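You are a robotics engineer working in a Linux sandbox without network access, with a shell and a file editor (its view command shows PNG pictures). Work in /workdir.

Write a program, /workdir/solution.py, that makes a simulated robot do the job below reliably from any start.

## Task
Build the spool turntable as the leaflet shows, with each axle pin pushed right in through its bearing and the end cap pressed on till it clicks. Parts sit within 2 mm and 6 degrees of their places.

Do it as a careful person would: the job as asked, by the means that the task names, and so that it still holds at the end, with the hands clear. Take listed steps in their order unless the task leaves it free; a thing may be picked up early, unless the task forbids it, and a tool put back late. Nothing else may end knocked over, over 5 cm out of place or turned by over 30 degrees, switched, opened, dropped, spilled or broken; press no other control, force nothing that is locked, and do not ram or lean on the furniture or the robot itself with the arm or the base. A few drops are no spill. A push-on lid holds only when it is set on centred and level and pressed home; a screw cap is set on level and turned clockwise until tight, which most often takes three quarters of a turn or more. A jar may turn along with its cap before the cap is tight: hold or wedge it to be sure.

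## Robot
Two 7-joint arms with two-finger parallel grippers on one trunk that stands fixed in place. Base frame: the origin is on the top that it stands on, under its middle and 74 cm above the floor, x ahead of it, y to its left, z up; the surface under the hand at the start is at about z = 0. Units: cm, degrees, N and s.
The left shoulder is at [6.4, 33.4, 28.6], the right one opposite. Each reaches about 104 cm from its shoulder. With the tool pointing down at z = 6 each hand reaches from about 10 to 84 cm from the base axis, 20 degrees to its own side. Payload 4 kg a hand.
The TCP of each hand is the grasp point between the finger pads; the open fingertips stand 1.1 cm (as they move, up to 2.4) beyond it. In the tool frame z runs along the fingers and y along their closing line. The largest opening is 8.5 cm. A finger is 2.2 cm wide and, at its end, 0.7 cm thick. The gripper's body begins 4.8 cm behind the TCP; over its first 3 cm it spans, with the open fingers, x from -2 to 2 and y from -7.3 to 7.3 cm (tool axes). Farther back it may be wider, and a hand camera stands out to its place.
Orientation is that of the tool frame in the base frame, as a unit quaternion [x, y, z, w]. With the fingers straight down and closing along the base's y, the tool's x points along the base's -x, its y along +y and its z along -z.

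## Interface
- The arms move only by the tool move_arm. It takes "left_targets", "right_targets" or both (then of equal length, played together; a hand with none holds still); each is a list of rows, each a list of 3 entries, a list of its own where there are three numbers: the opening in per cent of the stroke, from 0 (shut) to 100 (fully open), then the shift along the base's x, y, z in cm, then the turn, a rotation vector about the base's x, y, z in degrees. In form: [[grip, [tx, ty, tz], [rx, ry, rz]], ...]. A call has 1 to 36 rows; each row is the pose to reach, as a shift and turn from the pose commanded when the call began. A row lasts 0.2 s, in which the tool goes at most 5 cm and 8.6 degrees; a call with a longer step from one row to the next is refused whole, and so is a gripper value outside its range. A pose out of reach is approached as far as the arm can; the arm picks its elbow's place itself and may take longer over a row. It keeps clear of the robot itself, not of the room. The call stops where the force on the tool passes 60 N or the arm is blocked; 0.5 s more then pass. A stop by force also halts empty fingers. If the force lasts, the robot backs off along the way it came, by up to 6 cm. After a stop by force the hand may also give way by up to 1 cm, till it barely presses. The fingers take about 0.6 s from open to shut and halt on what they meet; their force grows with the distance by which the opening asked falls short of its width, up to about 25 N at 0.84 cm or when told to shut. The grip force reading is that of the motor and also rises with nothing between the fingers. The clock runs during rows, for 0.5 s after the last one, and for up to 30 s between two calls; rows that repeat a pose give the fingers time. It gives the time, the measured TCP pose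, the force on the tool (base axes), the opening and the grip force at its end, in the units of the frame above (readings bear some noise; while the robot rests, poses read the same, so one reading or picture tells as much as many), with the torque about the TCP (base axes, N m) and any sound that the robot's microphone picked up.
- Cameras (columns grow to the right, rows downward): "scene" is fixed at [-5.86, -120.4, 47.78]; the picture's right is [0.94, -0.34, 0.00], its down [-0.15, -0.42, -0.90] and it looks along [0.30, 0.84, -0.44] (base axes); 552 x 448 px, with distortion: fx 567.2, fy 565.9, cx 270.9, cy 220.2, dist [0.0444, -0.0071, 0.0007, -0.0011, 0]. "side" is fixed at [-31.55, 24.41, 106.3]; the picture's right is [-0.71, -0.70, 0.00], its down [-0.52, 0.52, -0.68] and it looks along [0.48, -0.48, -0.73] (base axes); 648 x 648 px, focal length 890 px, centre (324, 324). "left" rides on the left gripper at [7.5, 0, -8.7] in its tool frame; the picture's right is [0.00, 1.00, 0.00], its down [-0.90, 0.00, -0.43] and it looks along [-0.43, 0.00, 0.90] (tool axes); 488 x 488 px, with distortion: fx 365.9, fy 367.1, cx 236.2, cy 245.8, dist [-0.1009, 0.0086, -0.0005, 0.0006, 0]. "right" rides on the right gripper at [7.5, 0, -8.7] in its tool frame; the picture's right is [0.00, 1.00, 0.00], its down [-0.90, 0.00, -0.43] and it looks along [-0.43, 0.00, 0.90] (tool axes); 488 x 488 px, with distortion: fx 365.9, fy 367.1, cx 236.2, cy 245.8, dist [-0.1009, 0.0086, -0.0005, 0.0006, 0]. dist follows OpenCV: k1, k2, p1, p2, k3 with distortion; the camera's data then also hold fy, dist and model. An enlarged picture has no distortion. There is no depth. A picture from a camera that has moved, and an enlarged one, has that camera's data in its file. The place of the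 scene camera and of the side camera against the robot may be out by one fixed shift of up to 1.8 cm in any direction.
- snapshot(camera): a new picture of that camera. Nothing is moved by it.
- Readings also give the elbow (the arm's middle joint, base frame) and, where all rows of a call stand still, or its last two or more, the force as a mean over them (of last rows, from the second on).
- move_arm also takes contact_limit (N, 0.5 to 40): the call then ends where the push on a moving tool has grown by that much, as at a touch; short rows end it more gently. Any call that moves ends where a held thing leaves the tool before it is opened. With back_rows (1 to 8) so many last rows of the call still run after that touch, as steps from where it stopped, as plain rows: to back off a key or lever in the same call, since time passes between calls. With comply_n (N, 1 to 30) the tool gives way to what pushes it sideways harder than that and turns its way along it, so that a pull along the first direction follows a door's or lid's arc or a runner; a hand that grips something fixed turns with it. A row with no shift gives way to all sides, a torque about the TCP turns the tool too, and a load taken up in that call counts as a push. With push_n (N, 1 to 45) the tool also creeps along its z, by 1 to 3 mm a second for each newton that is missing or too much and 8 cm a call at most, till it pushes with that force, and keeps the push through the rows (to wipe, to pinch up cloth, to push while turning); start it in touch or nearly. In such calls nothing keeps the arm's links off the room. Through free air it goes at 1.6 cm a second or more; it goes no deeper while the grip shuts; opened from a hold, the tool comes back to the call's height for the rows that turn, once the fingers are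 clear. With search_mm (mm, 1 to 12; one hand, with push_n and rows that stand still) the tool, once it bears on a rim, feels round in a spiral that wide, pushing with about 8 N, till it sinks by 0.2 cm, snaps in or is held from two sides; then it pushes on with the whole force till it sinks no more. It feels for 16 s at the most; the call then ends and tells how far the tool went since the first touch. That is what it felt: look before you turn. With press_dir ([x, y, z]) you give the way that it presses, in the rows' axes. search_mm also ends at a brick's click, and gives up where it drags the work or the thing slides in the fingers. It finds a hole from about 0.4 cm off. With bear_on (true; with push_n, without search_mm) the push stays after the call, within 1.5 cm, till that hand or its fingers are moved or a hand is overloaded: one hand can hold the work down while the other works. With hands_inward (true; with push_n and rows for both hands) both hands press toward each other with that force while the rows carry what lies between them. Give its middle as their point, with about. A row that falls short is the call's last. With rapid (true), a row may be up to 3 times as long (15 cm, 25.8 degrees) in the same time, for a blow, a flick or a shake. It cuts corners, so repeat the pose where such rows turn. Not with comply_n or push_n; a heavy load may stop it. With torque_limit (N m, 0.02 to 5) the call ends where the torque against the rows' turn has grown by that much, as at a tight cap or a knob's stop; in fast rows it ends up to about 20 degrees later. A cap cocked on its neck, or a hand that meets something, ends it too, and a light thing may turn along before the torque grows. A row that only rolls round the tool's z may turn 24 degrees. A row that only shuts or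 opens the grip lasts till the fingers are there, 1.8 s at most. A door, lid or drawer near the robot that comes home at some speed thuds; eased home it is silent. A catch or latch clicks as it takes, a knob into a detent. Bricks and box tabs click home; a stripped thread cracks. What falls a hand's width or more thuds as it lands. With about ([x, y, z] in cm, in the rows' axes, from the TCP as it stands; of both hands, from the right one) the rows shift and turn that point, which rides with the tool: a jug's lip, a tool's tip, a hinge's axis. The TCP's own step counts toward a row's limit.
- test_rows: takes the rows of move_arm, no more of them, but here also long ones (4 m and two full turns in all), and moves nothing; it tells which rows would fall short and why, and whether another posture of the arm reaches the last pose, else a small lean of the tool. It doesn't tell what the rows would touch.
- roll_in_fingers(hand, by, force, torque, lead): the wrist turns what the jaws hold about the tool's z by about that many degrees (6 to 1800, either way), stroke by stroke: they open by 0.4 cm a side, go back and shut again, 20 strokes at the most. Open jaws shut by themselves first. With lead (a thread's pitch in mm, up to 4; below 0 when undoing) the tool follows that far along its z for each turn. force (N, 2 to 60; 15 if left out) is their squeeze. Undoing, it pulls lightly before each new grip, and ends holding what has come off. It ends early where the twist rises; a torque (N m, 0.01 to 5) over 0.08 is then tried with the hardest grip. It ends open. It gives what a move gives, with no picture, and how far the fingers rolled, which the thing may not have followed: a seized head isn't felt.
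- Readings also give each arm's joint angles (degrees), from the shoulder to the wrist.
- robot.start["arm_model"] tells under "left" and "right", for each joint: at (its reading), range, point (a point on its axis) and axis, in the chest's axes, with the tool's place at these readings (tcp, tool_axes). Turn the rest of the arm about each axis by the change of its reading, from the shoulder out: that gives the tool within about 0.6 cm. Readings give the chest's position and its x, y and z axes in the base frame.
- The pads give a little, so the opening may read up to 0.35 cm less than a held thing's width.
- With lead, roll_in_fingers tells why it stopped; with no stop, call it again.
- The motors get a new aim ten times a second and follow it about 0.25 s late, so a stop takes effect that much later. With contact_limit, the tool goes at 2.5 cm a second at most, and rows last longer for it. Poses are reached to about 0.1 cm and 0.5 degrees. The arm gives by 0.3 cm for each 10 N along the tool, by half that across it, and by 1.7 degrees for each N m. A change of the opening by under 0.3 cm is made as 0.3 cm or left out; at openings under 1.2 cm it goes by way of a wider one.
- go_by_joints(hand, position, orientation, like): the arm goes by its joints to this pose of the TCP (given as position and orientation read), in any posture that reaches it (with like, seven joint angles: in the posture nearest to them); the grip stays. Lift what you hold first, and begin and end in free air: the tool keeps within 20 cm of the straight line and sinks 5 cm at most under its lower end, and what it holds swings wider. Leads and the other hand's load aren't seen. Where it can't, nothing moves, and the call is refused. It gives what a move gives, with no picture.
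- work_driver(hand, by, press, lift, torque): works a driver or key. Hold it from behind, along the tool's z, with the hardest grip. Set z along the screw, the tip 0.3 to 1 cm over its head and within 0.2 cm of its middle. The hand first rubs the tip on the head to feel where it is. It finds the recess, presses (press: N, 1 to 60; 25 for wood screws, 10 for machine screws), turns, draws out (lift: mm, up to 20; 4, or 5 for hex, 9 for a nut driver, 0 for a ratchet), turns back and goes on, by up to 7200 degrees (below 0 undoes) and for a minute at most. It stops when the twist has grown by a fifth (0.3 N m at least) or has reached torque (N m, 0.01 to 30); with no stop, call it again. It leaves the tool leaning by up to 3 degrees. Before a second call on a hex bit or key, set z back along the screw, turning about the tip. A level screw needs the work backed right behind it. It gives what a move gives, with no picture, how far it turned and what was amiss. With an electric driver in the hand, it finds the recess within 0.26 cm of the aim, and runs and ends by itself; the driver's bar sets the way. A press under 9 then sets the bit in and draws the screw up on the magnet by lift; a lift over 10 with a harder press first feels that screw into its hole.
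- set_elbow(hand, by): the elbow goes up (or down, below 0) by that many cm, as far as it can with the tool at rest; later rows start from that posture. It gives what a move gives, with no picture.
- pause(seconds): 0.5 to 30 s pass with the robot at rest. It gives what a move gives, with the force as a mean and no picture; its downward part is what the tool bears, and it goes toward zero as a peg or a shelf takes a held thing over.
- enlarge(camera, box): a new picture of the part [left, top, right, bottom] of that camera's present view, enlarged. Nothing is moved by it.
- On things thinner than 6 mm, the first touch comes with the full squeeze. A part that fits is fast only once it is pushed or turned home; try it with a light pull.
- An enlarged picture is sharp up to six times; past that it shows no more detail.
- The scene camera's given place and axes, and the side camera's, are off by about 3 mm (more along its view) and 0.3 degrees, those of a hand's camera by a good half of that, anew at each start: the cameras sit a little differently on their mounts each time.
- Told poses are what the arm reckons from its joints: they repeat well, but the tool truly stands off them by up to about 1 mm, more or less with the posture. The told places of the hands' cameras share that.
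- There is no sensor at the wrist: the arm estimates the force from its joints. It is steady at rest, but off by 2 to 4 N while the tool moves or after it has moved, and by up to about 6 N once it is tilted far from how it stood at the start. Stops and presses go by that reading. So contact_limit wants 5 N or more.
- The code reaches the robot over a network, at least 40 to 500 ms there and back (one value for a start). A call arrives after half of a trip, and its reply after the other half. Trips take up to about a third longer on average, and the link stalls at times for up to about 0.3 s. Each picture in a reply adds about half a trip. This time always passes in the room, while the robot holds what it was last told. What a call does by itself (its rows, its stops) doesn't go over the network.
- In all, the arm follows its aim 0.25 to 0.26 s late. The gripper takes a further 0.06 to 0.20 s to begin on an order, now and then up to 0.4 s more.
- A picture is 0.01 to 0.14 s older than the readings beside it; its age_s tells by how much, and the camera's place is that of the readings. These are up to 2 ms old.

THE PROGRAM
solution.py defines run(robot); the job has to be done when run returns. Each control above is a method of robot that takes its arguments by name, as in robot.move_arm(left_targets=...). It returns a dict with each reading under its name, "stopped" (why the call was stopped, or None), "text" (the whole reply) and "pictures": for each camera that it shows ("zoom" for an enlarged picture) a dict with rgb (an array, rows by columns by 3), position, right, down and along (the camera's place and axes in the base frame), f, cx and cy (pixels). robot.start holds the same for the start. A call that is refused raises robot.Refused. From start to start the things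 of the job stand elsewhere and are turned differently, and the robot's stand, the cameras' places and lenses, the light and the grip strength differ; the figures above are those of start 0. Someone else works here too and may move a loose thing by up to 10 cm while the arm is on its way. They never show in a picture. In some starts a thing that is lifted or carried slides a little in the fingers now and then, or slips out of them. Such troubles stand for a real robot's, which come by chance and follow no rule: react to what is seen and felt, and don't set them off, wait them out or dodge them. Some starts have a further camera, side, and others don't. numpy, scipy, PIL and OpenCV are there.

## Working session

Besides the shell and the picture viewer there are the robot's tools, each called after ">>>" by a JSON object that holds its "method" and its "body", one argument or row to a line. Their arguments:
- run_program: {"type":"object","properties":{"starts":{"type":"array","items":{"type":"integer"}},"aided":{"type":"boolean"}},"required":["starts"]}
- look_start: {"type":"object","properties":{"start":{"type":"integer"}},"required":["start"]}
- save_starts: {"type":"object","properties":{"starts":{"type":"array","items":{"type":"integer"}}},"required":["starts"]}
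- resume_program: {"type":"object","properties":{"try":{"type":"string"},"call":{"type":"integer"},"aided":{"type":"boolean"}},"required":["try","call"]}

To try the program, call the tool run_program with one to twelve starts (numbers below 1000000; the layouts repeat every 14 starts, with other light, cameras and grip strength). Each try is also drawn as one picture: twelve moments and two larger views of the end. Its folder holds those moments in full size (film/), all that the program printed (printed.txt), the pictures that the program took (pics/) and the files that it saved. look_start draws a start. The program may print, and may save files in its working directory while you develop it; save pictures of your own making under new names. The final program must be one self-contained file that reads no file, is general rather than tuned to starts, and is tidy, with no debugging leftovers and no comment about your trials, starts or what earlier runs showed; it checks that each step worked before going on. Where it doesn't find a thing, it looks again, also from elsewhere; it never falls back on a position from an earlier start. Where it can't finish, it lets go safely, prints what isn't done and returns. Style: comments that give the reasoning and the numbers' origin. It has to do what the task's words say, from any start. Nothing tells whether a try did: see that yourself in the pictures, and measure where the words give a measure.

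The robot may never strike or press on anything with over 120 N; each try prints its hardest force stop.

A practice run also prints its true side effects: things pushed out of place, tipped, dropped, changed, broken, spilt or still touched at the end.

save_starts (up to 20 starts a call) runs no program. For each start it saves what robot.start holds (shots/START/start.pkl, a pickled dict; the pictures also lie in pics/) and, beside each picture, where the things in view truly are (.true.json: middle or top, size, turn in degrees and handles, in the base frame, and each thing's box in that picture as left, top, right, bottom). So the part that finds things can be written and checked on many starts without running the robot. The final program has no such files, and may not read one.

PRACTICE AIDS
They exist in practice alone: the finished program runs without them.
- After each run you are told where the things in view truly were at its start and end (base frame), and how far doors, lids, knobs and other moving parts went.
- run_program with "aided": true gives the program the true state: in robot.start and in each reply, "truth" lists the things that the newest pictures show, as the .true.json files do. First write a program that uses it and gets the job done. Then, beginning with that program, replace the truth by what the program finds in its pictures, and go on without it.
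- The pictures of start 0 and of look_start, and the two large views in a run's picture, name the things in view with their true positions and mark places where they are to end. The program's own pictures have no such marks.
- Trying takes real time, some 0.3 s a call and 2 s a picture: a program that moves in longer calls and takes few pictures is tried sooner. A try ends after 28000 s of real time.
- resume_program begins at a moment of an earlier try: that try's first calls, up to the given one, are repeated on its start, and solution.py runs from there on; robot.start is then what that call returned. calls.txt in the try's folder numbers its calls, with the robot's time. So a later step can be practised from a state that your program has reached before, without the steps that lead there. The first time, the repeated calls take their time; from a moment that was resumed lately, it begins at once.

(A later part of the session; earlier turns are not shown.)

View /workdir/pics/scenes0.png

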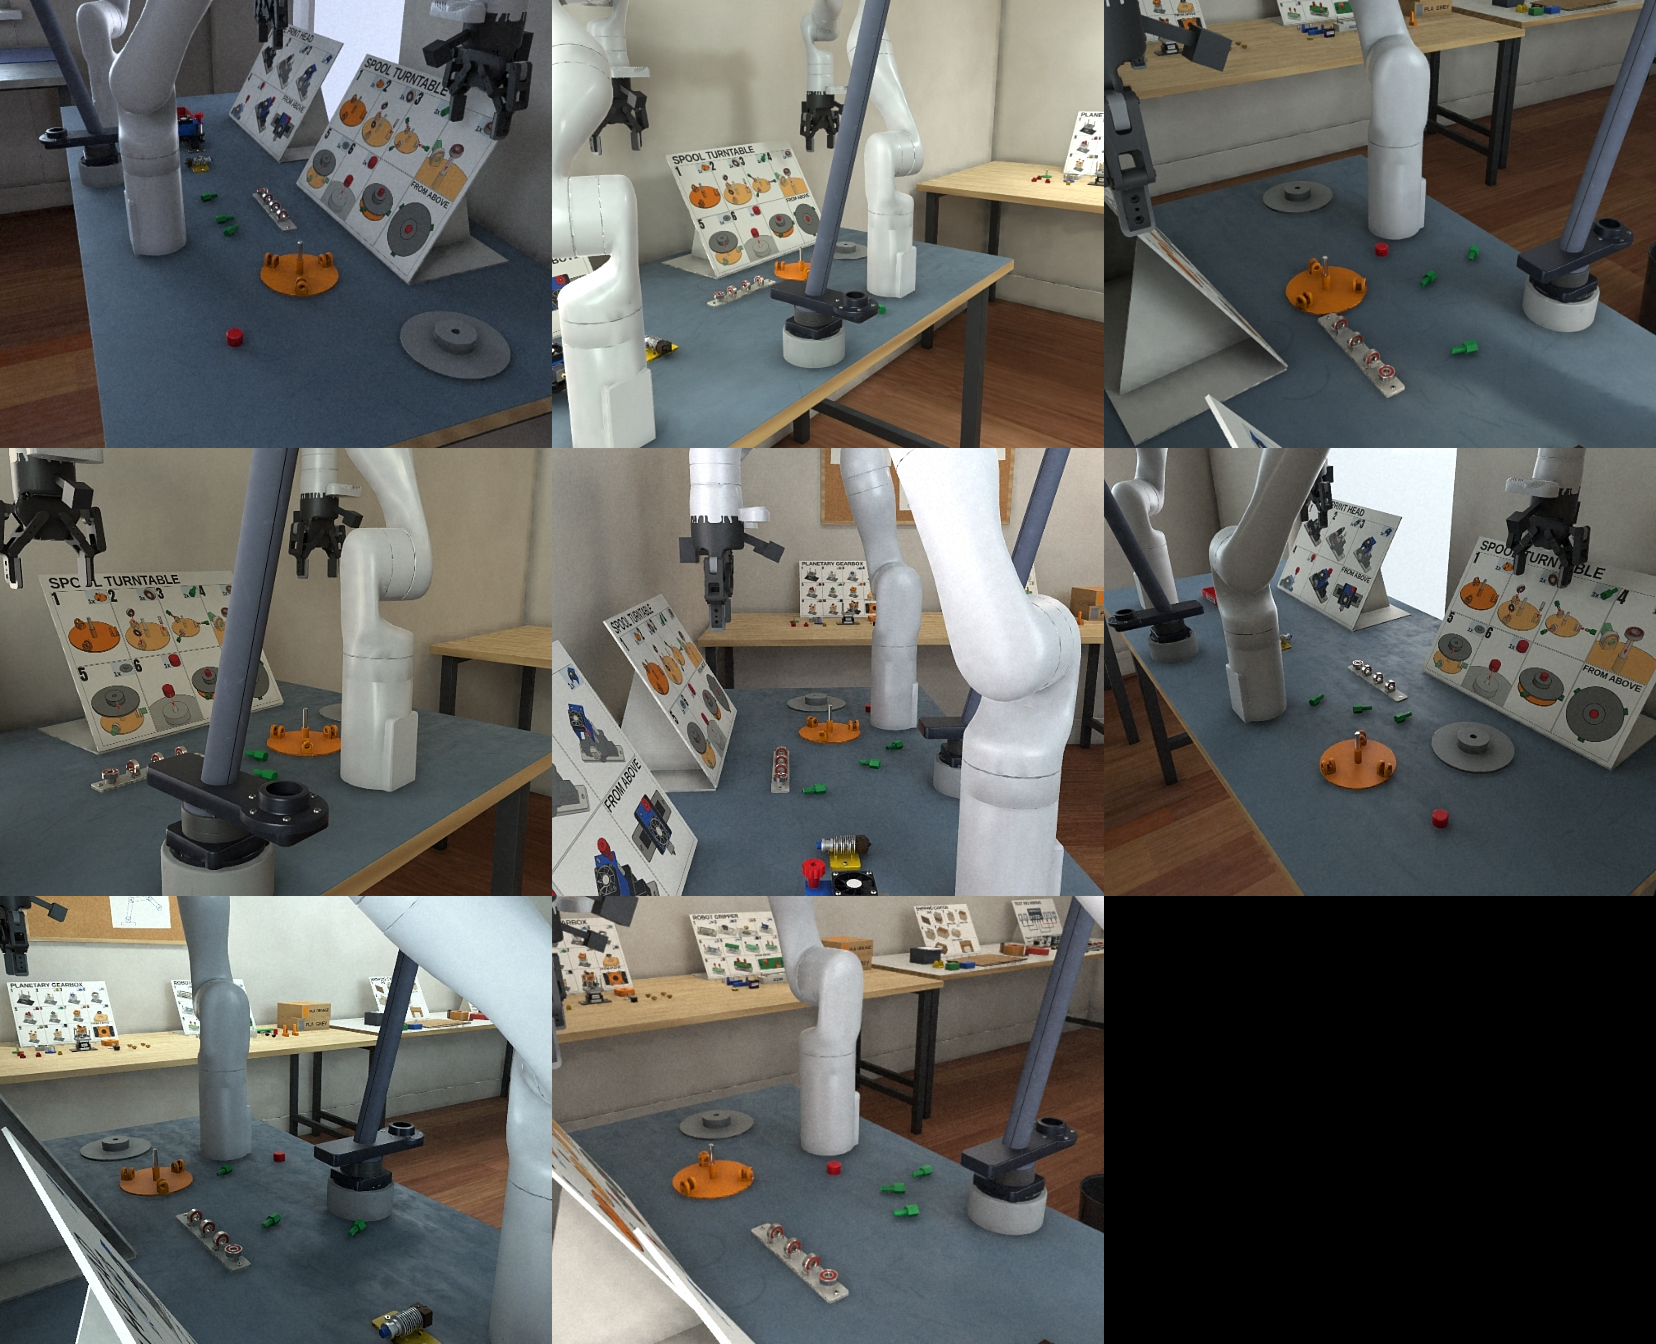

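View /workdir/pics/scenes1.png

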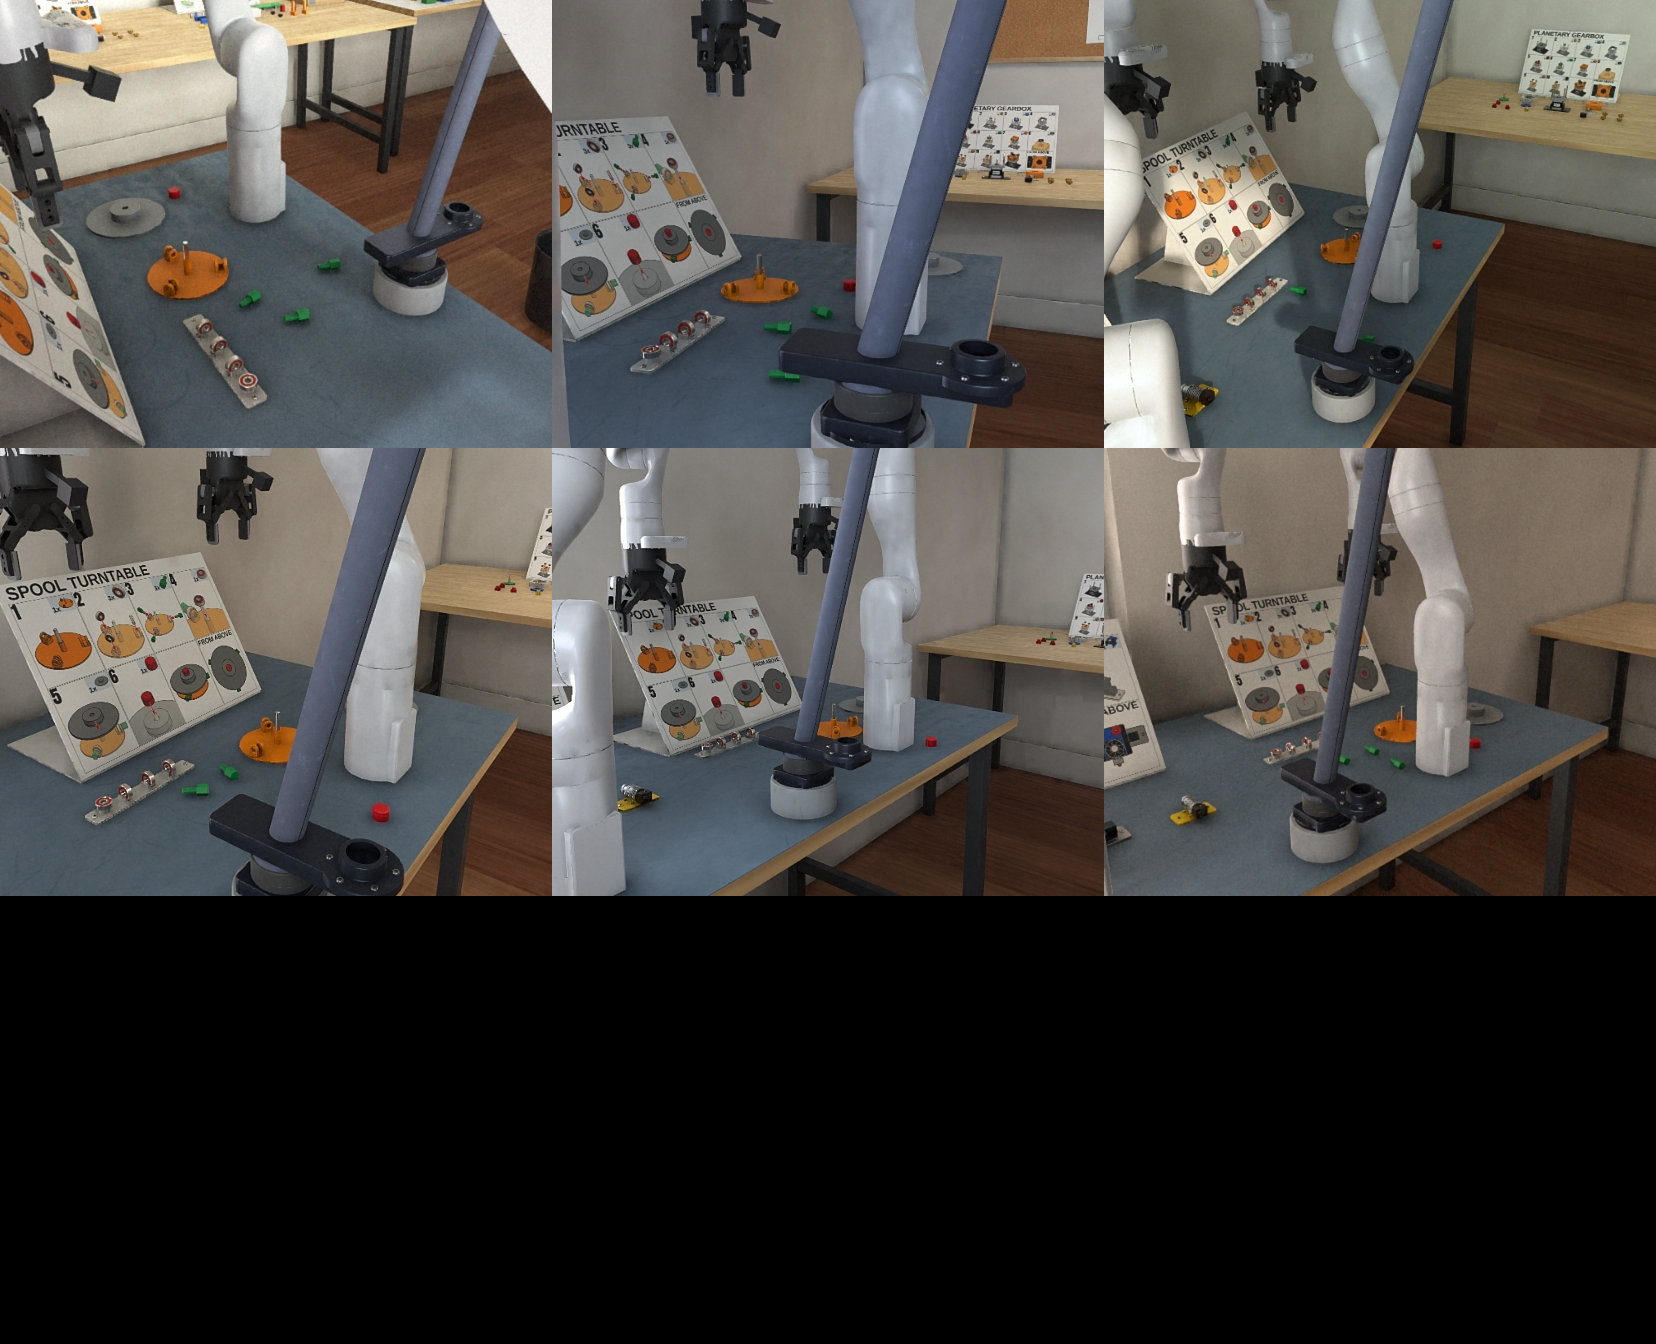

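```bash
cd /workdir; cat > truths.py <<'E'
import json,glob,sys
def things(i):
    out={}
    for f in glob.glob(f'shots/{i}/pics/*.true.json'):
        for t in json.load(open(f))['things']:
            out[(t['name'],tuple(t['centre']))]=t
    return sorted(out.values(),key=lambda t:t['name'])
if __name__=='__main__':
  for i in map(int,sys.argv[1:]):
    print('---',i)
    for t in things(i): print('  ',t['name'],t['centre'],t['size'],t['yaw'],t['tilt'],t.get('foot_top_z'), {k:v for k,v in t.items() if k not in('name','centre','size','yaw','tilt','foot_top_z','box')} or '')
E
python3 truths.py 0 1 2 3 4 5 6 7 8 9 10 11 12 13
```

```text
--- 0
   axle pin [18.9, -33.8, 0.7] [1.4, 1.6, 3.5] -141.0 90 [0.0, 1.4] 
   axle pin [19.1, -29.1, 0.7] [1.4, 1.6, 3.5] -175.0 90 [0.0, 1.4] 
   axle pin [18.8, -18.4, 0.7] [1.4, 1.6, 3.5] -166.0 90 [0.0, 1.4] 
   ball bearing [28.9, -24.8, 1.5] [2.2, 2.2, 0.7] 0.0 90 [0.3, 2.7] 
   ball bearing [28.9, -28.8, 1.5] [2.2, 2.2, 0.7] 0.0 90 [0.3, 2.7] 
   ball bearing [28.9, -32.8, 1.5] [2.2, 2.2, 0.7] 0.0 90 [0.3, 2.7] 
   ball bearing [29.0, -21.4, 1.6] [2.2, 2.2, 0.7] -90.0 0 [1.2, 1.9] 
   clamp nut [25.3, 15.6, 7.0] [2.1, 2.1, 2.2] -90.0 0 [5.9, 8.1] 
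   clogged hot end [20.9, -0.1, 1.5] [2.2, 6.7, 2.2] -90.0 3 [0.3, 2.7] 
   end cap [10.5, -63.4, 0.8] [2.2, 2.2, 1.5] -25.0 0 [0.0, 1.5] 
   fan shroud [22.8, 17.0, 5.0] [4.4, 6.6, 3.8] -90.0 0 [3.1, 6.9] 
   leaflet [48.1, -38.3, 13.3] [42.0, 19.3, 26.5] -88.0 0 [0.0, 26.5] 
   leaflet [48.9, 17.0, 13.3] [42.0, 19.3, 26.5] -90.0 0 [0.0, 26.5] 
   platter [37.1, -73.6, 1.1] [13.6, 13.6, 2.2] 112.0 0 [0.0, 2.2] 
   turntable base [24.8, -51.1, 3.0] [12.2, 12.2, 6.0] -139.0 0 [0.0, 6.0] 
--- 1
   axle pin [17.6, -18.2, 0.7] [1.4, 1.6, 3.5] 146.0 90 [0.0, 1.4] 
   axle pin [1.5, -21.8, 0.7] [1.4, 1.6, 3.5] 151.0 90 [0.0, 1.4] 
   axle pin [6.9, -13.7, 0.7] [1.4, 1.6, 3.5] -153.0 90 [0.0, 1.4] 
   ball bearing [28.9, -9.8, 1.5] [2.2, 2.2, 0.7] 0.0 90 [0.3, 2.7] 
   ball bearing [28.9, -13.8, 1.5] [2.2, 2.2, 0.7] 0.0 90 [0.3, 2.7] 
   ball bearing [28.9, -17.8, 1.5] [2.2, 2.2, 0.7] 0.0 90 [0.3, 2.7] 
   ball bearing [29.0, -6.4, 1.6] [2.2, 2.2, 0.7] -90.0 0 [1.2, 1.9] 
   end cap [16.5, -56.6, 0.8] [2.2, 2.2, 1.5] 154.0 0 [0.0, 1.5] 
   leaflet [49.5, -36.9, 13.3] [42.0, 19.3, 26.5] -90.0 0 [0.0, 26.5] 
   leaflet [48.9, 32.0, 13.3] [42.0, 19.3, 26.5] -90.0 0 [0.0, 26.5] 
   platter [28.9, -49.6, 1.1] [13.6, 13.6, 2.2] -12.0 0 [0.0, 2.2] 
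   turntable base [28.0, -30.8, 3.0] [12.2, 12.2, 6.0] 118.0 0 [0.0, 6.0] 
--- 2
   axle pin [11.8, -15.6, 0.7] [1.4, 1.6, 3.5] -155.0 90 [0.0, 1.4] 
   axle pin [1.0, -17.5, 0.7] [1.4, 1.6, 3.5] -141.0 90 [0.0, 1.4] 
   axle pin [17.4, -0.4, 0.7] [1.4, 1.6, 3.5] 165.0 90 [0.0, 1.4] 
   ball bearing [28.9, -4.8, 1.5] [2.2, 2.2, 0.7] 0.0 90 [0.3, 2.7] 
   ball bearing [28.9, -8.8, 1.5] [2.2, 2.2, 0.7] 0.0 90 [0.3, 2.7] 
   ball bearing [28.9, -12.8, 1.5] [2.2, 2.2, 0.7] 0.0 90 [0.3, 2.7] 
   ball bearing [29.0, -1.4, 1.6] [2.2, 2.2, 0.7] -90.0 0 [1.2, 1.9] 
   end cap [12.8, -26.8, 0.8] [2.2, 2.2, 1.5] -71.0 0 [0.0, 1.5] 
   leaflet [49.4, -30.3, 13.3] [42.0, 19.3, 26.5] -85.0 0 [0.0, 26.5] 
   platter [15.2, -52.8, 1.1] [13.6, 13.6, 2.2] -169.0 0 [0.0, 2.2] 
   turntable base [25.7, -22.5, 3.0] [12.2, 12.2, 6.0] 112.0 0 [0.0, 6.0] 
--- 3
   axle pin [22.6, -26.7, 0.7] [1.4, 1.6, 3.5] -170.0 90 [0.0, 1.4] 
   axle pin [16.1, -21.9, 0.7] [1.4, 1.6, 3.5] -173.0 90 [0.0, 1.4] 
   axle pin [7.8, -14.3, 0.7] [1.4, 1.6, 3.5] -137.0 90 [0.0, 1.4] 
   ball bearing [28.9, -9.8, 1.5] [2.2, 2.2, 0.7] 0.0 90 [0.3, 2.7] 
   ball bearing [28.9, -13.8, 1.5] [2.2, 2.2, 0.7] 0.0 90 [0.3, 2.7] 
   ball bearing [28.9, -17.8, 1.5] [2.2, 2.2, 0.7] 0.0 90 [0.3, 2.7] 
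   ball bearing [29.0, -6.4, 1.6] [2.2, 2.2, 0.7] -90.0 0 [1.2, 1.9] 
   clogged hot end [20.9, 14.9, 1.5] [2.2, 6.7, 2.2] -90.0 3 [0.3, 2.7] 
   leaflet [51.0, -32.1, 13.3] [42.0, 19.3, 26.5] -88.0 0 [0.0, 26.5] 
   leaflet [48.9, 32.0, 13.3] [42.0, 19.3, 26.5] -90.0 0 [0.0, 26.5] 
   platter [27.2, -57.4, 1.1] [13.6, 13.6, 2.2] -48.0 0 [0.0, 2.2] 
   turntable base [22.1, -37.1, 3.0] [12.2, 12.2, 6.0] -15.0 0 [0.0, 6.0] 
--- 4
   axle pin [8.4, -17.3, 0.7] [1.4, 1.6, 3.5] -148.0 90 [0.0, 1.4] 
   axle pin [14.0, -8.9, 0.7] [1.4, 1.6, 3.5] 156.0 90 [0.0, 1.4] 
   axle pin [23.9, 1.6, 0.7] [1.4, 1.6, 3.5] -164.0 90 [0.0, 1.4] 
   ball bearing [28.9, -4.8, 1.5] [2.2, 2.2, 0.7] 0.0 90 [0.3, 2.7] 
   ball bearing [28.9, -8.8, 1.5] [2.2, 2.2, 0.7] 0.0 90 [0.3, 2.7] 
   ball bearing [28.9, -12.8, 1.5] [2.2, 2.2, 0.7] 0.0 90 [0.3, 2.7] 
   ball bearing [29.0, -1.4, 1.6] [2.2, 2.2, 0.7] -90.0 0 [1.2, 1.9] 
   clamp nut [25.3, 35.6, 7.0] [2.1, 2.1, 2.2] -90.0 0 [5.9, 8.1] 
   clogged hot end [20.9, 19.9, 1.5] [2.2, 6.7, 2.2] -90.0 3 [0.3, 2.7] 
   end cap [9.4, -42.3, 0.8] [2.2, 2.2, 1.5] 134.0 0 [0.0, 1.5] 
   leaflet [48.6, -21.5, 13.3] [42.0, 19.3, 26.5] -89.0 0 [0.0, 26.5] 
   leaflet [48.9, 37.0, 13.3] [42.0, 19.3, 26.5] -90.0 0 [0.0, 26.5] 
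   platter [21.3, -48.4, 1.1] [13.6, 13.6, 2.2] 4.0 0 [0.0, 2.2] 
   turntable base [19.6, -27.1, 3.0] [12.2, 12.2, 6.0] -78.0 0 [0.0, 6.0] 
--- 5
   axle pin [20.6, -45.2, 0.7] [1.4, 1.6, 3.5] 155.0 90 [0.0, 1.4] 
   axle pin [25.1, -51.8, 0.7] [1.4, 1.6, 3.5] 179.0 90 [0.0, 1.4] 
   axle pin [15.4, -37.4, 0.7] [1.4, 1.6, 3.5] -157.0 90 [0.0, 1.4] 
   ball bearing [28.9, -34.8, 1.5] [2.2, 2.2, 0.7] 0.0 90 [0.3, 2.7] 
   ball bearing [28.9, -38.8, 1.5] [2.2, 2.2, 0.7] 0.0 90 [0.3, 2.7] 
   ball bearing [28.9, -42.8, 1.5] [2.2, 2.2, 0.7] 0.0 90 [0.3, 2.7] 
   ball bearing [29.0, -31.4, 1.6] [2.2, 2.2, 0.7] -90.0 0 [1.2, 1.9] 
   clamp nut [25.3, 5.6, 7.0] [2.1, 2.1, 2.2] -90.0 0 [5.9, 8.1] 
   clogged hot end [20.9, -10.1, 1.5] [2.2, 6.7, 2.2] -90.0 3 [0.3, 2.7] 
   end cap [13.4, -74.0, 0.8] [2.2, 2.2, 1.5] -156.0 0 [0.0, 1.5] 
   fan shroud [22.8, 7.0, 5.0] [4.4, 6.6, 3.8] -90.0 0 [3.1, 6.9] 
   leaflet [50.5, -60.2, 13.3] [42.0, 19.3, 26.5] -87.0 0 [0.0, 26.5] 
   leaflet [48.9, 7.0, 13.3] [42.0, 19.3, 26.5] -90.0 0 [0.0, 26.5] 
   platter [29.2, -64.9, 1.1] [13.6, 13.6, 2.2] 82.0 0 [0.0, 2.2] 
   scrap tray [23.0, 27.0, 1.3] [13.0, 10.0, 2.5] -87.0 0 [0.0, 2.5] 
   turntable base [11.3, -57.2, 3.0] [12.2, 12.2, 6.0] 140.0 0 [0.0, 6.0] 
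--- 6
   axle pin [11.5, -22.9, 0.7] [1.4, 1.6, 3.5] -154.0 90 [0.0, 1.4] 
   axle pin [14.9, -2.2, 0.7] [1.4, 1.6, 3.5] -157.0 90 [0.0, 1.4] 
   axle pin [6.1, 6.1, 0.7] [1.4, 1.6, 3.5] -158.0 90 [0.0, 1.4] 
   ball bearing [23.9, 0.2, 1.5] [2.2, 2.2, 0.7] 0.0 90 [0.3, 2.7] 
   ball bearing [23.9, -3.8, 1.5] [2.2, 2.2, 0.7] 0.0 90 [0.3, 2.7] 
   ball bearing [23.9, -7.8, 1.5] [2.2, 2.2, 0.7] 0.0 90 [0.3, 2.7] 
   ball bearing [24.0, 3.6, 1.6] [2.2, 2.2, 0.7] -90.0 0 [1.2, 1.9] 
   end cap [-0.9, -23.7, 0.8] [2.2, 2.2, 1.5] 13.0 0 [0.0, 1.5] 
   leaflet [44.7, -24.3, 13.3] [42.0, 19.3, 26.5] -86.0 0 [0.0, 26.5] 
   platter [23.3, -46.2, 1.1] [13.6, 13.6, 2.2] 106.0 0 [0.0, 2.2] 
   turntable base [22.7, -26.1, 3.0] [12.2, 12.2, 6.0] 170.0 0 [0.0, 6.0] 
--- 7
   axle pin [8.2, -13.7, 0.7] [1.4, 1.6, 3.5] 146.0 90 [0.0, 1.4] 
   axle pin [1.2, -14.9, 0.7] [1.4, 1.6, 3.5] 180.0 90 [0.0, 1.4] 
   axle pin [11.2, -7.8, 0.7] [1.4, 1.6, 3.5] 161.0 90 [0.0, 1.4] 
   ball bearing [28.9, -4.8, 1.5] [2.2, 2.2, 0.7] 0.0 90 [0.3, 2.7] 
   ball bearing [28.9, -8.8, 1.5] [2.2, 2.2, 0.7] 0.0 90 [0.3, 2.7] 
   ball bearing [28.9, -12.8, 1.5] [2.2, 2.2, 0.7] 0.0 90 [0.3, 2.7] 
   ball bearing [29.0, -1.4, 1.6] [2.2, 2.2, 0.7] -90.0 0 [1.2, 1.9] 
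   end cap [11.3, -24.0, 0.8] [2.2, 2.2, 1.5] -166.0 0 [0.0, 1.5] 
   leaflet [50.6, -17.3, 13.3] [42.0, 19.3, 26.5] -91.0 0 [0.0, 26.5] 
   platter [17.7, -52.0, 1.1] [13.6, 13.6, 2.2] -180.0 0 [0.0, 2.2] 
   turntable base [27.8, -32.8, 3.0] [12.2, 12.2, 6.0] 109.0 0 [0.0, 6.0] 
--- 8
   axle pin [20.7, -10.4, 0.7] [1.4, 1.6, 3.5] -164.0 90 [0.0, 1.4] 
   axle pin [6.0, -11.1, 0.7] [1.4, 1.6, 3.5] 165.0 90 [0.0, 1.4] 
   axle pin [17.1, -3.8, 0.7] [1.4, 1.6, 3.5] 166.0 90 [0.0, 1.4] 
   ball bearing [28.9, 0.2, 1.5] [2.2, 2.2, 0.7] 0.0 90 [0.3, 2.7] 
   ball bearing [28.9, -3.8, 1.5] [2.2, 2.2, 0.7] 0.0 90 [0.3, 2.7] 
   ball bearing [28.9, -7.8, 1.5] [2.2, 2.2, 0.7] 0.0 90 [0.3, 2.7] 
   ball bearing [29.0, 3.6, 1.6] [2.2, 2.2, 0.7] -90.0 0 [1.2, 1.9] 
   end cap [16.3, -45.7, 0.8] [2.2, 2.2, 1.5] 170.0 0 [0.0, 1.5] 
   leaflet [49.4, -17.5, 13.3] [42.0, 19.3, 26.5] -96.0 0 [0.0, 26.5] 
   platter [26.8, -42.8, 1.1] [13.6, 13.6, 2.2] 174.0 0 [0.0, 2.2] 
   turntable base [25.0, -21.3, 3.0] [12.2, 12.2, 6.0] 7.0 0 [0.0, 6.0] 
--- 9
   axle pin [15.8, -32.4, 0.7] [1.4, 1.6, 3.5] 156.0 90 [0.0, 1.4] 
   axle pin [19.0, -24.9, 0.7] [1.4, 1.6, 3.5] -170.0 90 [0.0, 1.4] 
   axle pin [13.0, -12.7, 0.7] [1.4, 1.6, 3.5] -165.0 90 [0.0, 1.4] 
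   ball bearing [28.9, -14.8, 1.5] [2.2, 2.2, 0.7] 0.0 90 [0.3, 2.7] 
   ball bearing [28.9, -18.8, 1.5] [2.2, 2.2, 0.7] 0.0 90 [0.3, 2.7] 
   ball bearing [28.9, -22.8, 1.5] [2.2, 2.2, 0.7] 0.0 90 [0.3, 2.7] 
   ball bearing [29.0, -11.4, 1.6] [2.2, 2.2, 0.7] -90.0 0 [1.2, 1.9] 
   clogged hot end [20.9, 9.9, 1.5] [2.2, 6.7, 2.2] -90.0 3 [0.3, 2.7] 
   end cap [15.1, -45.2, 0.8] [2.2, 2.2, 1.5] 122.0 0 [0.0, 1.5] 
   leaflet [50.1, -35.3, 13.3] [42.0, 19.3, 26.5] -93.0 0 [0.0, 26.5] 
   leaflet [48.9, 27.0, 13.3] [42.0, 19.3, 26.5] -90.0 0 [0.0, 26.5] 
   platter [6.1, -62.6, 1.1] [13.6, 13.6, 2.2] 17.0 0 [0.0, 2.2] 
   turntable base [28.4, -39.8, 3.0] [12.2, 12.2, 6.0] 145.0 0 [0.0, 6.0] 
--- 10
   axle pin [23.4, -23.9, 0.7] [1.4, 1.6, 3.5] -175.0 90 [0.0, 1.4] 
   axle pin [9.0, -21.2, 0.7] [1.4, 1.6, 3.5] 152.0 90 [0.0, 1.4] 
   axle pin [3.6, -14.8, 0.7] [1.4, 1.6, 3.5] -163.0 90 [0.0, 1.4] 
   ball bearing [28.9, -14.8, 1.5] [2.2, 2.2, 0.7] 0.0 90 [0.3, 2.7] 
   ball bearing [28.9, -18.8, 1.5] [2.2, 2.2, 0.7] 0.0 90 [0.3, 2.7] 
   ball bearing [28.9, -22.8, 1.5] [2.2, 2.2, 0.7] 0.0 90 [0.3, 2.7] 
   ball bearing [29.0, -11.4, 1.6] [2.2, 2.2, 0.7] -90.0 0 [1.2, 1.9] 
   end cap [4.3, -55.3, 0.8] [2.2, 2.2, 1.5] -172.0 0 [0.0, 1.5] 
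   leaflet [50.1, -35.7, 13.3] [42.0, 19.3, 26.5] -86.0 0 [0.0, 26.5] 
   leaflet [48.9, 27.0, 13.3] [42.0, 19.3, 26.5] -90.0 0 [0.0, 26.5] 
   platter [28.4, -62.0, 1.1] [13.6, 13.6, 2.2] -24.0 0 [0.0, 2.2] 
   turntable base [22.6, -44.0, 3.0] [12.2, 12.2, 6.0] 3.0 0 [0.0, 6.0] 
--- 11
   axle pin [12.2, -13.6, 0.7] [1.4, 1.6, 3.5] 154.0 90 [0.0, 1.4] 
   axle pin [22.1, -17.9, 0.7] [1.4, 1.6, 3.5] 163.0 90 [0.0, 1.4] 
   axle pin [22.5, -11.4, 0.7] [1.4, 1.6, 3.5] -140.0 90 [0.0, 1.4] 
   ball bearing [28.9, -4.8, 1.5] [2.2, 2.2, 0.7] 0.0 90 [0.3, 2.7] 
   ball bearing [28.9, -8.8, 1.5] [2.2, 2.2, 0.7] 0.0 90 [0.3, 2.7] 
   ball bearing [28.9, -12.8, 1.5] [2.2, 2.2, 0.7] 0.0 90 [0.3, 2.7] 
   ball bearing [29.0, -1.4, 1.6] [2.2, 2.2, 0.7] -90.0 0 [1.2, 1.9] 
   end cap [-0.3, -21.5, 0.8] [2.2, 2.2, 1.5] -46.0 0 [0.0, 1.5] 
   leaflet [46.9, -25.2, 13.3] [42.0, 19.3, 26.5] -90.0 0 [0.0, 26.5] 
   platter [14.6, -53.2, 1.1] [13.6, 13.6, 2.2] -21.0 0 [0.0, 2.2] 
   turntable base [21.6, -29.7, 3.0] [12.2, 12.2, 6.0] 56.0 0 [0.0, 6.0] 
--- 12
   axle pin [17.3, -18.8, 0.7] [1.4, 1.6, 3.5] -179.0 90 [0.0, 1.4] 
   axle pin [23.6, -20.1, 0.7] [1.4, 1.6, 3.5] -176.0 90 [0.0, 1.4] 
   ball bearing [28.9, -9.8, 1.5] [2.2, 2.2, 0.7] 0.0 90 [0.3, 2.7] 
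   ball bearing [28.9, -13.8, 1.5] [2.2, 2.2, 0.7] 0.0 90 [0.3, 2.7] 
   ball bearing [28.9, -17.8, 1.5] [2.2, 2.2, 0.7] 0.0 90 [0.3, 2.7] 
   ball bearing [29.0, -6.4, 1.6] [2.2, 2.2, 0.7] -90.0 0 [1.2, 1.9] 
   clogged hot end [20.9, 14.9, 1.5] [2.2, 6.7, 2.2] -90.0 3 [0.3, 2.7] 
   end cap [-1.6, -37.5, 0.8] [2.2, 2.2, 1.5] 87.0 0 [0.0, 1.5] 
   leaflet [44.1, -21.4, 13.3] [42.0, 19.3, 26.5] -86.0 0 [0.0, 26.5] 
   leaflet [48.9, 32.0, 13.3] [42.0, 19.3, 26.5] -90.0 0 [0.0, 26.5] 
   platter [24.8, -53.7, 1.1] [13.6, 13.6, 2.2] 19.0 0 [0.0, 2.2] 
   turntable base [19.1, -32.9, 3.0] [12.2, 12.2, 6.0] 102.0 0 [0.0, 6.0] 
--- 13
   axle pin [11.0, -26.4, 0.7] [1.4, 1.6, 3.5] 168.0 90 [0.0, 1.4] 
   axle pin [18.8, -27.0, 0.7] [1.4, 1.6, 3.5] 179.0 90 [0.0, 1.4] 
   axle pin [19.5, -20.0, 0.7] [1.4, 1.6, 3.5] 177.0 90 [0.0, 1.4] 
   ball bearing [28.9, -14.8, 1.5] [2.2, 2.2, 0.7] 0.0 90 [0.3, 2.7] 
   ball bearing [28.9, -18.8, 1.5] [2.2, 2.2, 0.7] 0.0 90 [0.3, 2.7] 
   ball bearing [28.9, -22.8, 1.5] [2.2, 2.2, 0.7] 0.0 90 [0.3, 2.7] 
   ball bearing [29.0, -11.4, 1.6] [2.2, 2.2, 0.7] -90.0 0 [1.2, 1.9] 
   clogged hot end [20.9, 9.9, 1.5] [2.2, 6.7, 2.2] -90.0 3 [0.3, 2.7] 
   end cap [6.5, -44.6, 0.8] [2.2, 2.2, 1.5] 145.0 0 [0.0, 1.5] 
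   leaflet [50.8, -33.9, 13.3] [42.0, 19.3, 26.5] -88.0 0 [0.0, 26.5] 
   leaflet [48.9, 27.0, 13.3] [42.0, 19.3, 26.5] -90.0 0 [0.0, 26.5] 
   platter [17.9, -58.9, 1.1] [13.6, 13.6, 2.2] 108.0 0 [0.0, 2.2] 
   turntable base [22.3, -39.5, 3.0] [12.2, 12.2, 6.0] -72.0 0 [0.0, 6.0] 
```

```bash
cd /workdir; cat > solution.py <<'E'
import numpy as np, cv2, pickle
from scipy.spatial.transform import Rotation as Rot

def down(yaw):
    return Rot.from_euler('z',yaw,degrees=True)*Rot.from_quat([0,1,0,0])

def run(robot):
    st=robot.start
    state={'r':st}
    def goto(p,R,grip=100,hand='right'):
        r=state['r']
        p0=np.array(r[hand+'_position']);R0=Rot.from_quat(r[hand+'_orientation'])
        d=np.array(p)-p0; rv=(R*R0.inv()).as_rotvec(degrees=True)
        n=int(max(np.linalg.norm(d)/4,np.linalg.norm(rv)/8))+1
        rows=[[grip,(d*(i+1)/n).tolist(),(rv*(i+1)/n).tolist()] for i in range(n)]
        r=robot.move_arm(**{hand+'_targets':rows})
        state['r']=r
        print(r['text']); print(list(r['pictures'].keys()))
        return r
    T={}
    for t in st['truth']: T.setdefault(t['name'],[]).append(t)
    r=robot.enlarge(camera='scene',box=[290,50,520,280]); print(r['text'],{k:(v if k!='rgb' else v.shape) for k,v in r['pictures']['zoom'].items()})
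    r=robot.enlarge(camera='side',box=[90,110,390,410])
    goto([48,-57,36],down(0))
    goto([28,-45,36],down(0))
    R=Rot.from_euler('y',-25,degrees=True)*down(0)
    goto([25,-38,30],R)
    r=robot.snapshot(camera='right'); print(r['text'],list(r.keys()))
    for b in ([0,100,244,344],[244,100,488,344],[122,100,366,344]):
        robot.enlarge(camera='right',box=b)
    goto([26,-51,14],down(0))
    for b in ([100,50,380,330],):
        robot.enlarge(camera='right',box=b)
    goto([29,-27,12],down(0))
    robot.enlarge(camera='right',box=[100,50,380,330])
    goto([22,-31,12],down(0))
    robot.enlarge(camera='right',box=[100,50,380,330])
E
```

```text
(no output)
```

>>> {"method": "run_program", "body": {
  "starts": [0],
  "aided": true
}}

```text
start 0: the program ran to its end; ended at 12 s after 15 calls; force stops 0; side effects: none; picture: runs/002_start0/film.png
truly, at the start (base frame, cm): turntable base middle [24.8, -51.1, 3.0], turned -139.0 degrees; ball bearing middle [28.9, -24.8, 1.5], turned 0.0 degrees; axle pin middle [18.9, -33.8, 0.7], turned -141.0 degrees; ball bearing middle [28.9, -28.8, 1.5], turned 0.0 degrees; axle pin middle [19.1, -29.1, 0.7], turned -175.0 degrees; ball bearing middle [28.9, -32.8, 1.5], turned 0.0 degrees; axle pin middle [18.8, -18.4, 0.7], turned -166.0 degrees; ball bearing middle [29.0, -21.4, 1.6], turned -90.0 degrees; platter middle [37.1, -73.6, 1.1], turned 112.0 degrees; end cap middle [10.5, -63.4, 0.8], turned -25.0 degrees; leaflet middle [48.1, -38.3, 13.3], turned -88.0 degrees; leaflet middle [48.9, 17.0, 13.3], turned -90.0 degrees; clamp nut middle [25.3, 15.6, 7.0], turned -90.0 degrees; clogged hot end middle [20.9, -0.1, 1.5], turned -90.0 degrees; fan shroud middle [22.8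, 17.0, 5.0], turned -90.0 degrees
truly, at the end (base frame, cm): turntable base middle [24.8, -51.1, 3.0], turned -139.0 degrees; ball bearing middle [28.9, -24.8, 1.5], turned 0.0 degrees; axle pin middle [18.9, -33.8, 0.7], turned -141.0 degrees; ball bearing middle [28.9, -28.8, 1.5], turned 0.0 degrees; axle pin middle [19.1, -29.1, 0.7], turned -175.0 degrees; ball bearing middle [28.9, -32.8, 1.5], turned 0.0 degrees; axle pin middle [18.8, -18.4, 0.7], turned -166.0 degrees; ball bearing middle [29.0, -21.4, 1.6], turned -90.0 degrees; platter middle [37.1, -73.6, 1.1], turned 112.0 degrees; end cap middle [10.5, -63.4, 0.8], turned -25.0 degrees; leaflet middle [48.1, -38.3, 13.3], turned -88.0 degrees; leaflet middle [48.9, 17.0, 13.3], turned -90.0 degrees; clamp nut middle [25.3, 15.6, 7.0], turned -90.0 degrees; clogged hot end middle [20.9, -0.1, 1.5], turned -90.0 degrees; fan shroud middle [22.8, 17.0, 5.0], turned -90.0 degrees; new hot end middle [20.9, 17.0, 4.4], turned -90.0 degrees
ped', 'text', 'taken', 'truth', 'pictures']
t: 7.8
left_position: [37.51, -2.65, 27.82]
left_orientation: [-0.001, 1.0, 0.0, 0.0]
left_contact_force: [0.2, -0.3, 0.2]
left_ft_torque: [0.05, 0.02, -0.01]
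left_width: 8.52
left_finger_force: 0.1
left_joint angles: [44.0, 24.5, -6.7, 80.8, 2.8, 74.9, 129.1]
left_elbow: [18.91, 21.31, 66.89]
right_position: [25.99, -50.93, 14.09]
right_orientation: [-0.002, 1.0, 0.001, 0.001]
right_contact_force: [-2.4, -1.5, -1.8]
right_ft_torque: [0.16, -0.43, 0.01]
right_width: 8.52
right_finger_force: 0.2
right_joint angles: [-16.4, 11.0, 30.1, 132.7, -9.1, 38.2, -126.6]
right_elbow: [13.82, -35.88, 69.79]
right joints allow a turn about the tool's z of: [130.0, -360.0]
chest position: [0.0, -0.01, 28.58]
chest axes: [[1.0, 0.0, 0.0], [0.0, 1.0, 0.0], [0.0, 0.0, 1.0]]
[]
t: 11.0
left_position: [37.51, -2.65, 27.83]
left_orientation: [-0.001, 1.0, -0.001, 0.0]
left_contact_force: [0.3, -0.1, 0.2]
left_ft_torque: [0.03, 0.04, -0.01]
left_width: 8.52
left_finger_force: 0.0
left_joint angles: [44.0, 24.4, -6.7, 80.8, 2.8, 74.9, 129.1]
left_elbow: [18.91, 21.31, 66.89]
right_position: [28.99, -27.08, 11.9]
right_orientation: [0.0, 1.0, -0.002, -0.001]
right_contact_force: [-1.7, -1.8, -1.7]
right_ft_torque: [0.22, -0.23, 0.06]
right_width: 8.52
right_finger_force: 0.1
right_joint angles: [49.5, 12.2, 41.4, 139.8, -15.0, 32.0, -175.9]
right_elbow: [12.6, -26.3, 69.59]
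right joints allow a turn about the tool's z of: [70.0, -360.0]
chest position: [0.0, -0.01, 28.58]
chest axes: [[1.0, 0.0, 0.0], [0.0, 1.0, 0.0], [0.0, 0.0, 1.0]]
[]
t: 12.2
left_position: [37.51, -2.65, 27.82]
left_orientation: [-0.001, 1.0, 0.0, 0.0]
left_contact_force: [0.4, -0.2, 0.3]
left_ft_torque: [0.04, 0.05, -0.01]
left_width: 8.52
left_finger_force: 0.1
left_joint angles: [44.0, 24.5, -6.7, 80.8, 2.8, 74.9, 129.1]
left_elbow: [18.91, 21.31, 66.89]
right_position: [25.87, -28.82, 12.03]
right_orientation: [0.0, 1.0, -0.001, -0.001]
right_contact_force: [0.5, 0.1, -1.9]
right_ft_torque: [0.01, 0.15, 0.02]
right_width: 8.52
right_finger_force: 0.1
right_joint angles: [55.9, 7.9, 50.1, 145.1, -11.9, 30.3, -175.8]
right_elbow: [10.2, -28.2, 70.19]
right hand out of reach, approached as far as the arm can: row 2 (row 2: joint 4, 7 at its end (1 is at the shoulder); short by 1.8 cm and 0.0 degrees)
right joints allow a turn about the tool's z of: [0.0, -360.0]
chest position: [0.0, -0.01, 28.58]
chest axes: [[1.0, 0.0, 0.0], [0.0, 1.0, 0.0], [0.0, 0.0, 1.0]]
[]
```

```bash
cd /workdir; ls -R runs/002_start0; cat runs/002_start0/calls.txt; head -c 5000 runs/002_start0/printed.txt
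```

```text
runs/002_start0:
calls.txt
film
film.png
pics
printed.txt
solution.py

runs/002_start0/film:
00_0s.png
01_0s.png
02_5s.png
03_5s.png
04_5s.png
05_5s.png
06_11s.png
07_11s.png
08_11s.png
09_11s.png
10_12s.png
11_12s.png

runs/002_start0/pics:
000_left.json
000_left.png
000_right.json
000_right.png
000_scene.json
000_scene.png
000_side.json
000_side.png
001_zoom.json
001_zoom.png
002_zoom.json
002_zoom.png
006_right.json
006_right.png
007_zoom.json
007_zoom.png
008_zoom.json
008_zoom.png
010_zoom.json
010_zoom.png
012_zoom.json
012_zoom.png
015_zoom.json
015_zoom.png
017_zoom.json
017_zoom.png
1 0.1 s enlarge
2 0.2 s enlarge
3 1.5 s move_arm
4 3.3 s move_arm
5 4.7 s move_arm
6 4.8 s snapshot
7 4.9 s enlarge
8 5.0 s enlarge
9 5.2 s enlarge
10 7.8 s move_arm
11 7.9 s enlarge
12 11.0 s move_arm
13 11.1 s enlarge
14 12.2 s move_arm
15 12.3 s enlarge
1.95 times; it has an f, cx and cy of its own {'position': array([  -5.86, -120.4 ,   47.78]), 'right': array([ 0.9404, -0.3401,  0.    ]), 'down': array([-0.1513, -0.4184, -0.8956]), 'along': array([ 0.3046,  0.8422, -0.4449]), 'f': 1108.3, 'cx': 15.5, 'cy': 332.1, 'age_s': 0.102, 'rgb': (449, 552, 3)}
t: 1.5
left_position: [37.51, -2.66, 27.82]
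left_orientation: [-0.001, 1.0, 0.0, 0.0]
left_contact_force: [0.0, -0.1, 0.2]
left_ft_torque: [0.01, 0.0, 0.01]
left_width: 8.52
left_finger_force: 0.0
left_joint angles: [44.0, 24.5, -6.7, 80.8, 2.8, 74.9, 129.1]
left_elbow: [18.91, 21.31, 66.89]
right_position: [47.96, -56.97, 35.99]
right_orientation: [0.0, 1.0, 0.0, 0.001]
right_contact_force: [-1.2, -1.0, -0.1]
right_ft_torque: [0.24, -0.2, 0.01]
right_width: 8.52
right_finger_force: 0.1
right_joint angles: [-11.7, 24.7, 30.8, 67.6, -12.4, 90.7, -140.0]
right_elbow: [23.4, -37.28, 66.7]
right joints allow a turn about the tool's z of: [40.0, -340.0]
chest position: [0.0, -0.01, 28.58]
chest axes: [[1.0, 0.0, 0.0], [0.0, 1.0, 0.0], [0.0, 0.0, 1.0]]
[]
t: 3.3
left_position: [37.51, -2.66, 27.81]
left_orientation: [-0.001, 1.0, 0.0, 0.0]
left_contact_force: [0.0, -0.1, 0.1]
left_ft_torque: [0.01, 0.0, -0.01]
left_width: 8.52
left_finger_force: 0.0
left_joint angles: [44.0, 24.5, -6.7, 80.8, 2.8, 74.9, 129.1]
left_elbow: [18.91, 21.31, 66.89]
right_position: [28.01, -45.03, 35.97]
right_orientation: [-0.001, 1.0, -0.002, 0.003]
right_contact_force: [-1.8, -1.0, -0.5]
right_ft_torque: [0.05, -0.31, 0.07]
right_width: 8.52
right_finger_force: 0.0
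right_joint angles: [1.3, -10.4, 24.3, 105.3, 4.3, 84.0, -157.7]
right_elbow: [-1.39, -33.8, 69.99]
right joints allow a turn about the tool's z of: [20.0, -360.0]
chest position: [0.0, -0.01, 28.58]
chest axes: [[1.0, -0.0001, 0.0], [0.0001, 1.0, 0.0], [0.0, 0.0, 1.0]]
[]
t: 4.7
left_position: [37.51, -2.66, 27.82]
left_orientation: [-0.001, 1.0, 0.0, 0.0]
left_contact_force: [0.0, -0.2, 0.1]
left_ft_torque: [0.03, 0.0, 0.0]
left_width: 8.52
left_finger_force: 0.0
left_joint angles: [44.0, 24.5, -6.7, 80.8, 2.8, 74.9, 129.1]
left_elbow: [18.91, 21.31, 66.89]
right_position: [25.04, -38.08, 30.04]
right_orientation: [0.001, 0.977, 0.003, 0.213]
right_contact_force: [-0.1, 0.7, 0.4]
right_ft_torque: [-0.07, -0.11, -0.08]
right_width: 8.52
right_finger_force: 0.0
right_joint angles: [-10.6, -34.6, 10.5, 133.7, -3.2, 57.5, -158.5]
right_elbow: [-17.5, -29.2, 63.29]
right joints allow a turn about the tool's z of: [130.0, -270.0]
chest position: [0.0, -0.01, 28.58]
chest axes: [[1.0, 0.0, 0.0], [0.0, 1.0, 0.0], [0.0, 0.0, 1.0]]
[]
taken ['stopped', 'text', 'taken', 'truth', 'pictures']
t: 7.8
left_position: [37.51, -2.65, 27.82]
left_orientation: [-0.001, 1.0, 0.0, 0.0]
left_contact_force: [0.2, -0.3, 0.2]
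left_ft_torque: [0.05, 0.02, -0.01]
left_width: 8.52
left_finger_force: 0.1
left_joint angles: [44.0, 24.5, -6.7, 80.8, 2.8, 74.9, 129.1]
left_elbow: [18.91, 21.31, 66.89]
right_position: [25.99, -50.93, 14.09]
right_orientation: [-0.002, 1.0, 0.001, 0.001]
right_contact_force: [-2.4, -1.5, -1.8]
right_ft_torque: [0.16, -0.43, 0.01]
right_width: 8.52
right_finger_force: 0.2
right_joint angles: [-16.4, 11.0, 30.1, 132.7, -9.1, 38.2, -126.6]
right_elbow: [13.82, -35.88, 69.79]
right joints allow a turn about the tool's z of: [130.0, -360.0]
chest position: [0.0, -0.01, 28.58]
chest axes: [[1.0, 0.0, 0.0], [0.0, 1.0, 0.0], [0.0, 0.0, 1.0]]
[]
t: 11.0
left_position: [37.51, -2.65, 27.83]
left_orientation: [-0.001, 1.0, -0.001, 0.0]
left_contact_force: [0.3, -0.1, 0.2]
left_ft_torque: [0.03, 0.04, -0.01]
left_width: 8.52
left_finger_force: 0.0
left_joint angles: [44.0, 24.4, -6.7, 80.8, 2.8, 74.9, 129.1]
left_elbow: [18.91, 21.31, 66.89]
right_position: [28.99, -27.08, 11.9]
right_orientation: [0.0, 1.0, -0.002, -0.001]
right_contact_force: [-1.7, -1.8, -1.7]
right_ft_torque: [0.22, -0.23, 0.06]
right_width: 8.52
right_finger_force: 0.1
right_joint angles: [49.5, 12.2, 41.4, 139.8, -15.0, 32.0, -175.9]
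right_elbow: [12.6, -26.3, 69.59]
right joints allow a turn about the tool's z of: [70.0, -360.0]
chest position: [0.0, -0.01, 28.58]
chest axes: [[1.0, 0.0, 0.0], [0.0, 1.0, 0.0], [0.0, 0.0, 1.0]]
[]
t: 12.2
left_position: [37.51, -2.65, 27.82]
left_orientation: [-0.001, 1.0, 0.0, 0.0]
left_contact_force: [0.4, -0.2, 0.3]
left_ft_torque: [0.04, 0.05, -0.01]
left_width: 8.52
left_finger_force: 0.1
left_joint angles: [44.0, 24.5, -6.7, 80.8, 2.8, 74.9, 129.1]
left_elbow: [18.91, 21.31, 66.89]
right_position: [25.87, -28.82, 12.03]
right_orientation: [0.0, 1.0, -0.001, -0.001]
right_contact_force: [0.5, 0.1, -1.9]
right_ft_torque: [0.01, 0.15, 0.02]
right_width: 8.52
right_finger_force: 0.1
right_joint angles: [55.9, 7.9, 50.1, 145.1, -11.9, 30.3, -175.8]
right_elbow: [10.2, -28.2, 70.19]
right hand out of reach, approached as far as the arm can: row 2 (row 2: joint 4, 7 at its end (1 is at the shoulder); short by 1.8 cm and 0.0 degrees)
right joints allow a turn about the tool's z o
```

View /workdir/runs/002_start0/pics/002_zoom.png

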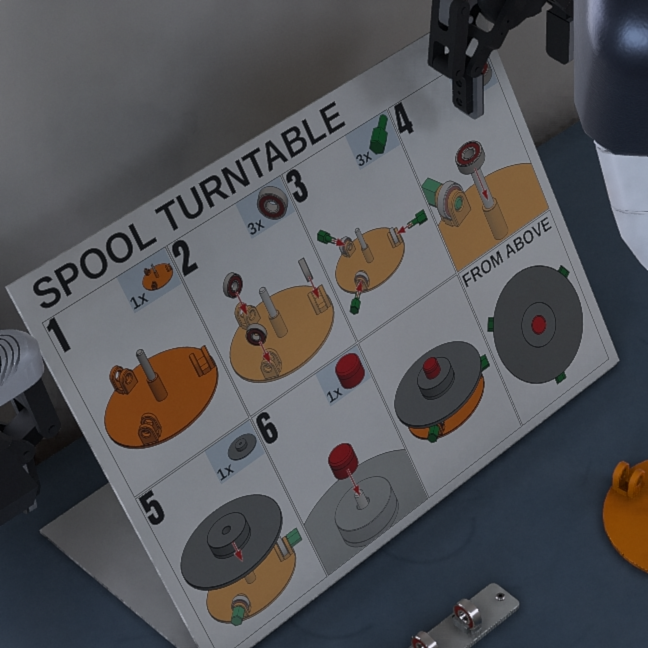

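```bash
cd /workdir; cat > mont.py <<'E'
import sys,cv2,numpy as np
def mont(files,out,cols=3,size=None,rot=False):
    ims=[cv2.imread(f) for f in files]
    if size is None: size=max(max(i.shape[:2]) for i in ims)
    o=[]
    for f,i in zip(files,ims):
        if rot: i=i[::-1,::-1]
        s=size/max(i.shape[:2]); i=cv2.resize(i,None,fx=s,fy=s,interpolation=cv2.INTER_CUBIC if s>1 else cv2.INTER_AREA)
        c=np.zeros((size,size,3),np.uint8); c[:i.shape[0],:i.shape[1]]=i[:size,:size]
        cv2.putText(c,f.split('/')[-1],(3,12),0,0.4,(0,255,255),1)
        o.append(c)
    while len(o)%cols: o.append(np.zeros_like(o[0]))
    cv2.imwrite(out,np.vstack([np.hstack(o[k:k+cols]) for k in range(0,len(o),cols)]))
if __name__=='__main__':
    import argparse
    a=argparse.ArgumentParser(); a.add_argument('f',nargs='+'); a.add_argument('-o',default='pics/m.png'); a.add_argument('-c',type=int,default=3); a.add_argument('-s',type=int); a.add_argument('-r',action='store_true')
    a=a.parse_args(); mont(a.f,a.o,a.c,a.s,a.r)
E
P=runs/002_start0/pics; python3 mont.py -r $P/006_right.png $P/007_zoom.png $P/008_zoom.png $P/012_zoom.png $P/015_zoom.png $P/017_zoom.png -s 560; cat $P/012_zoom.json
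```

```text
{"position": [18.42, -50.99, 22.83], "right": [-0.0042, 1.0, 0.001], "down": [0.9026, 0.0033, 0.4306], "along": [0.4306, 0.0027, -0.9026], "f": 609.0, "cx": 237.4, "cy": 342.6, "age_s": 0.078}
```

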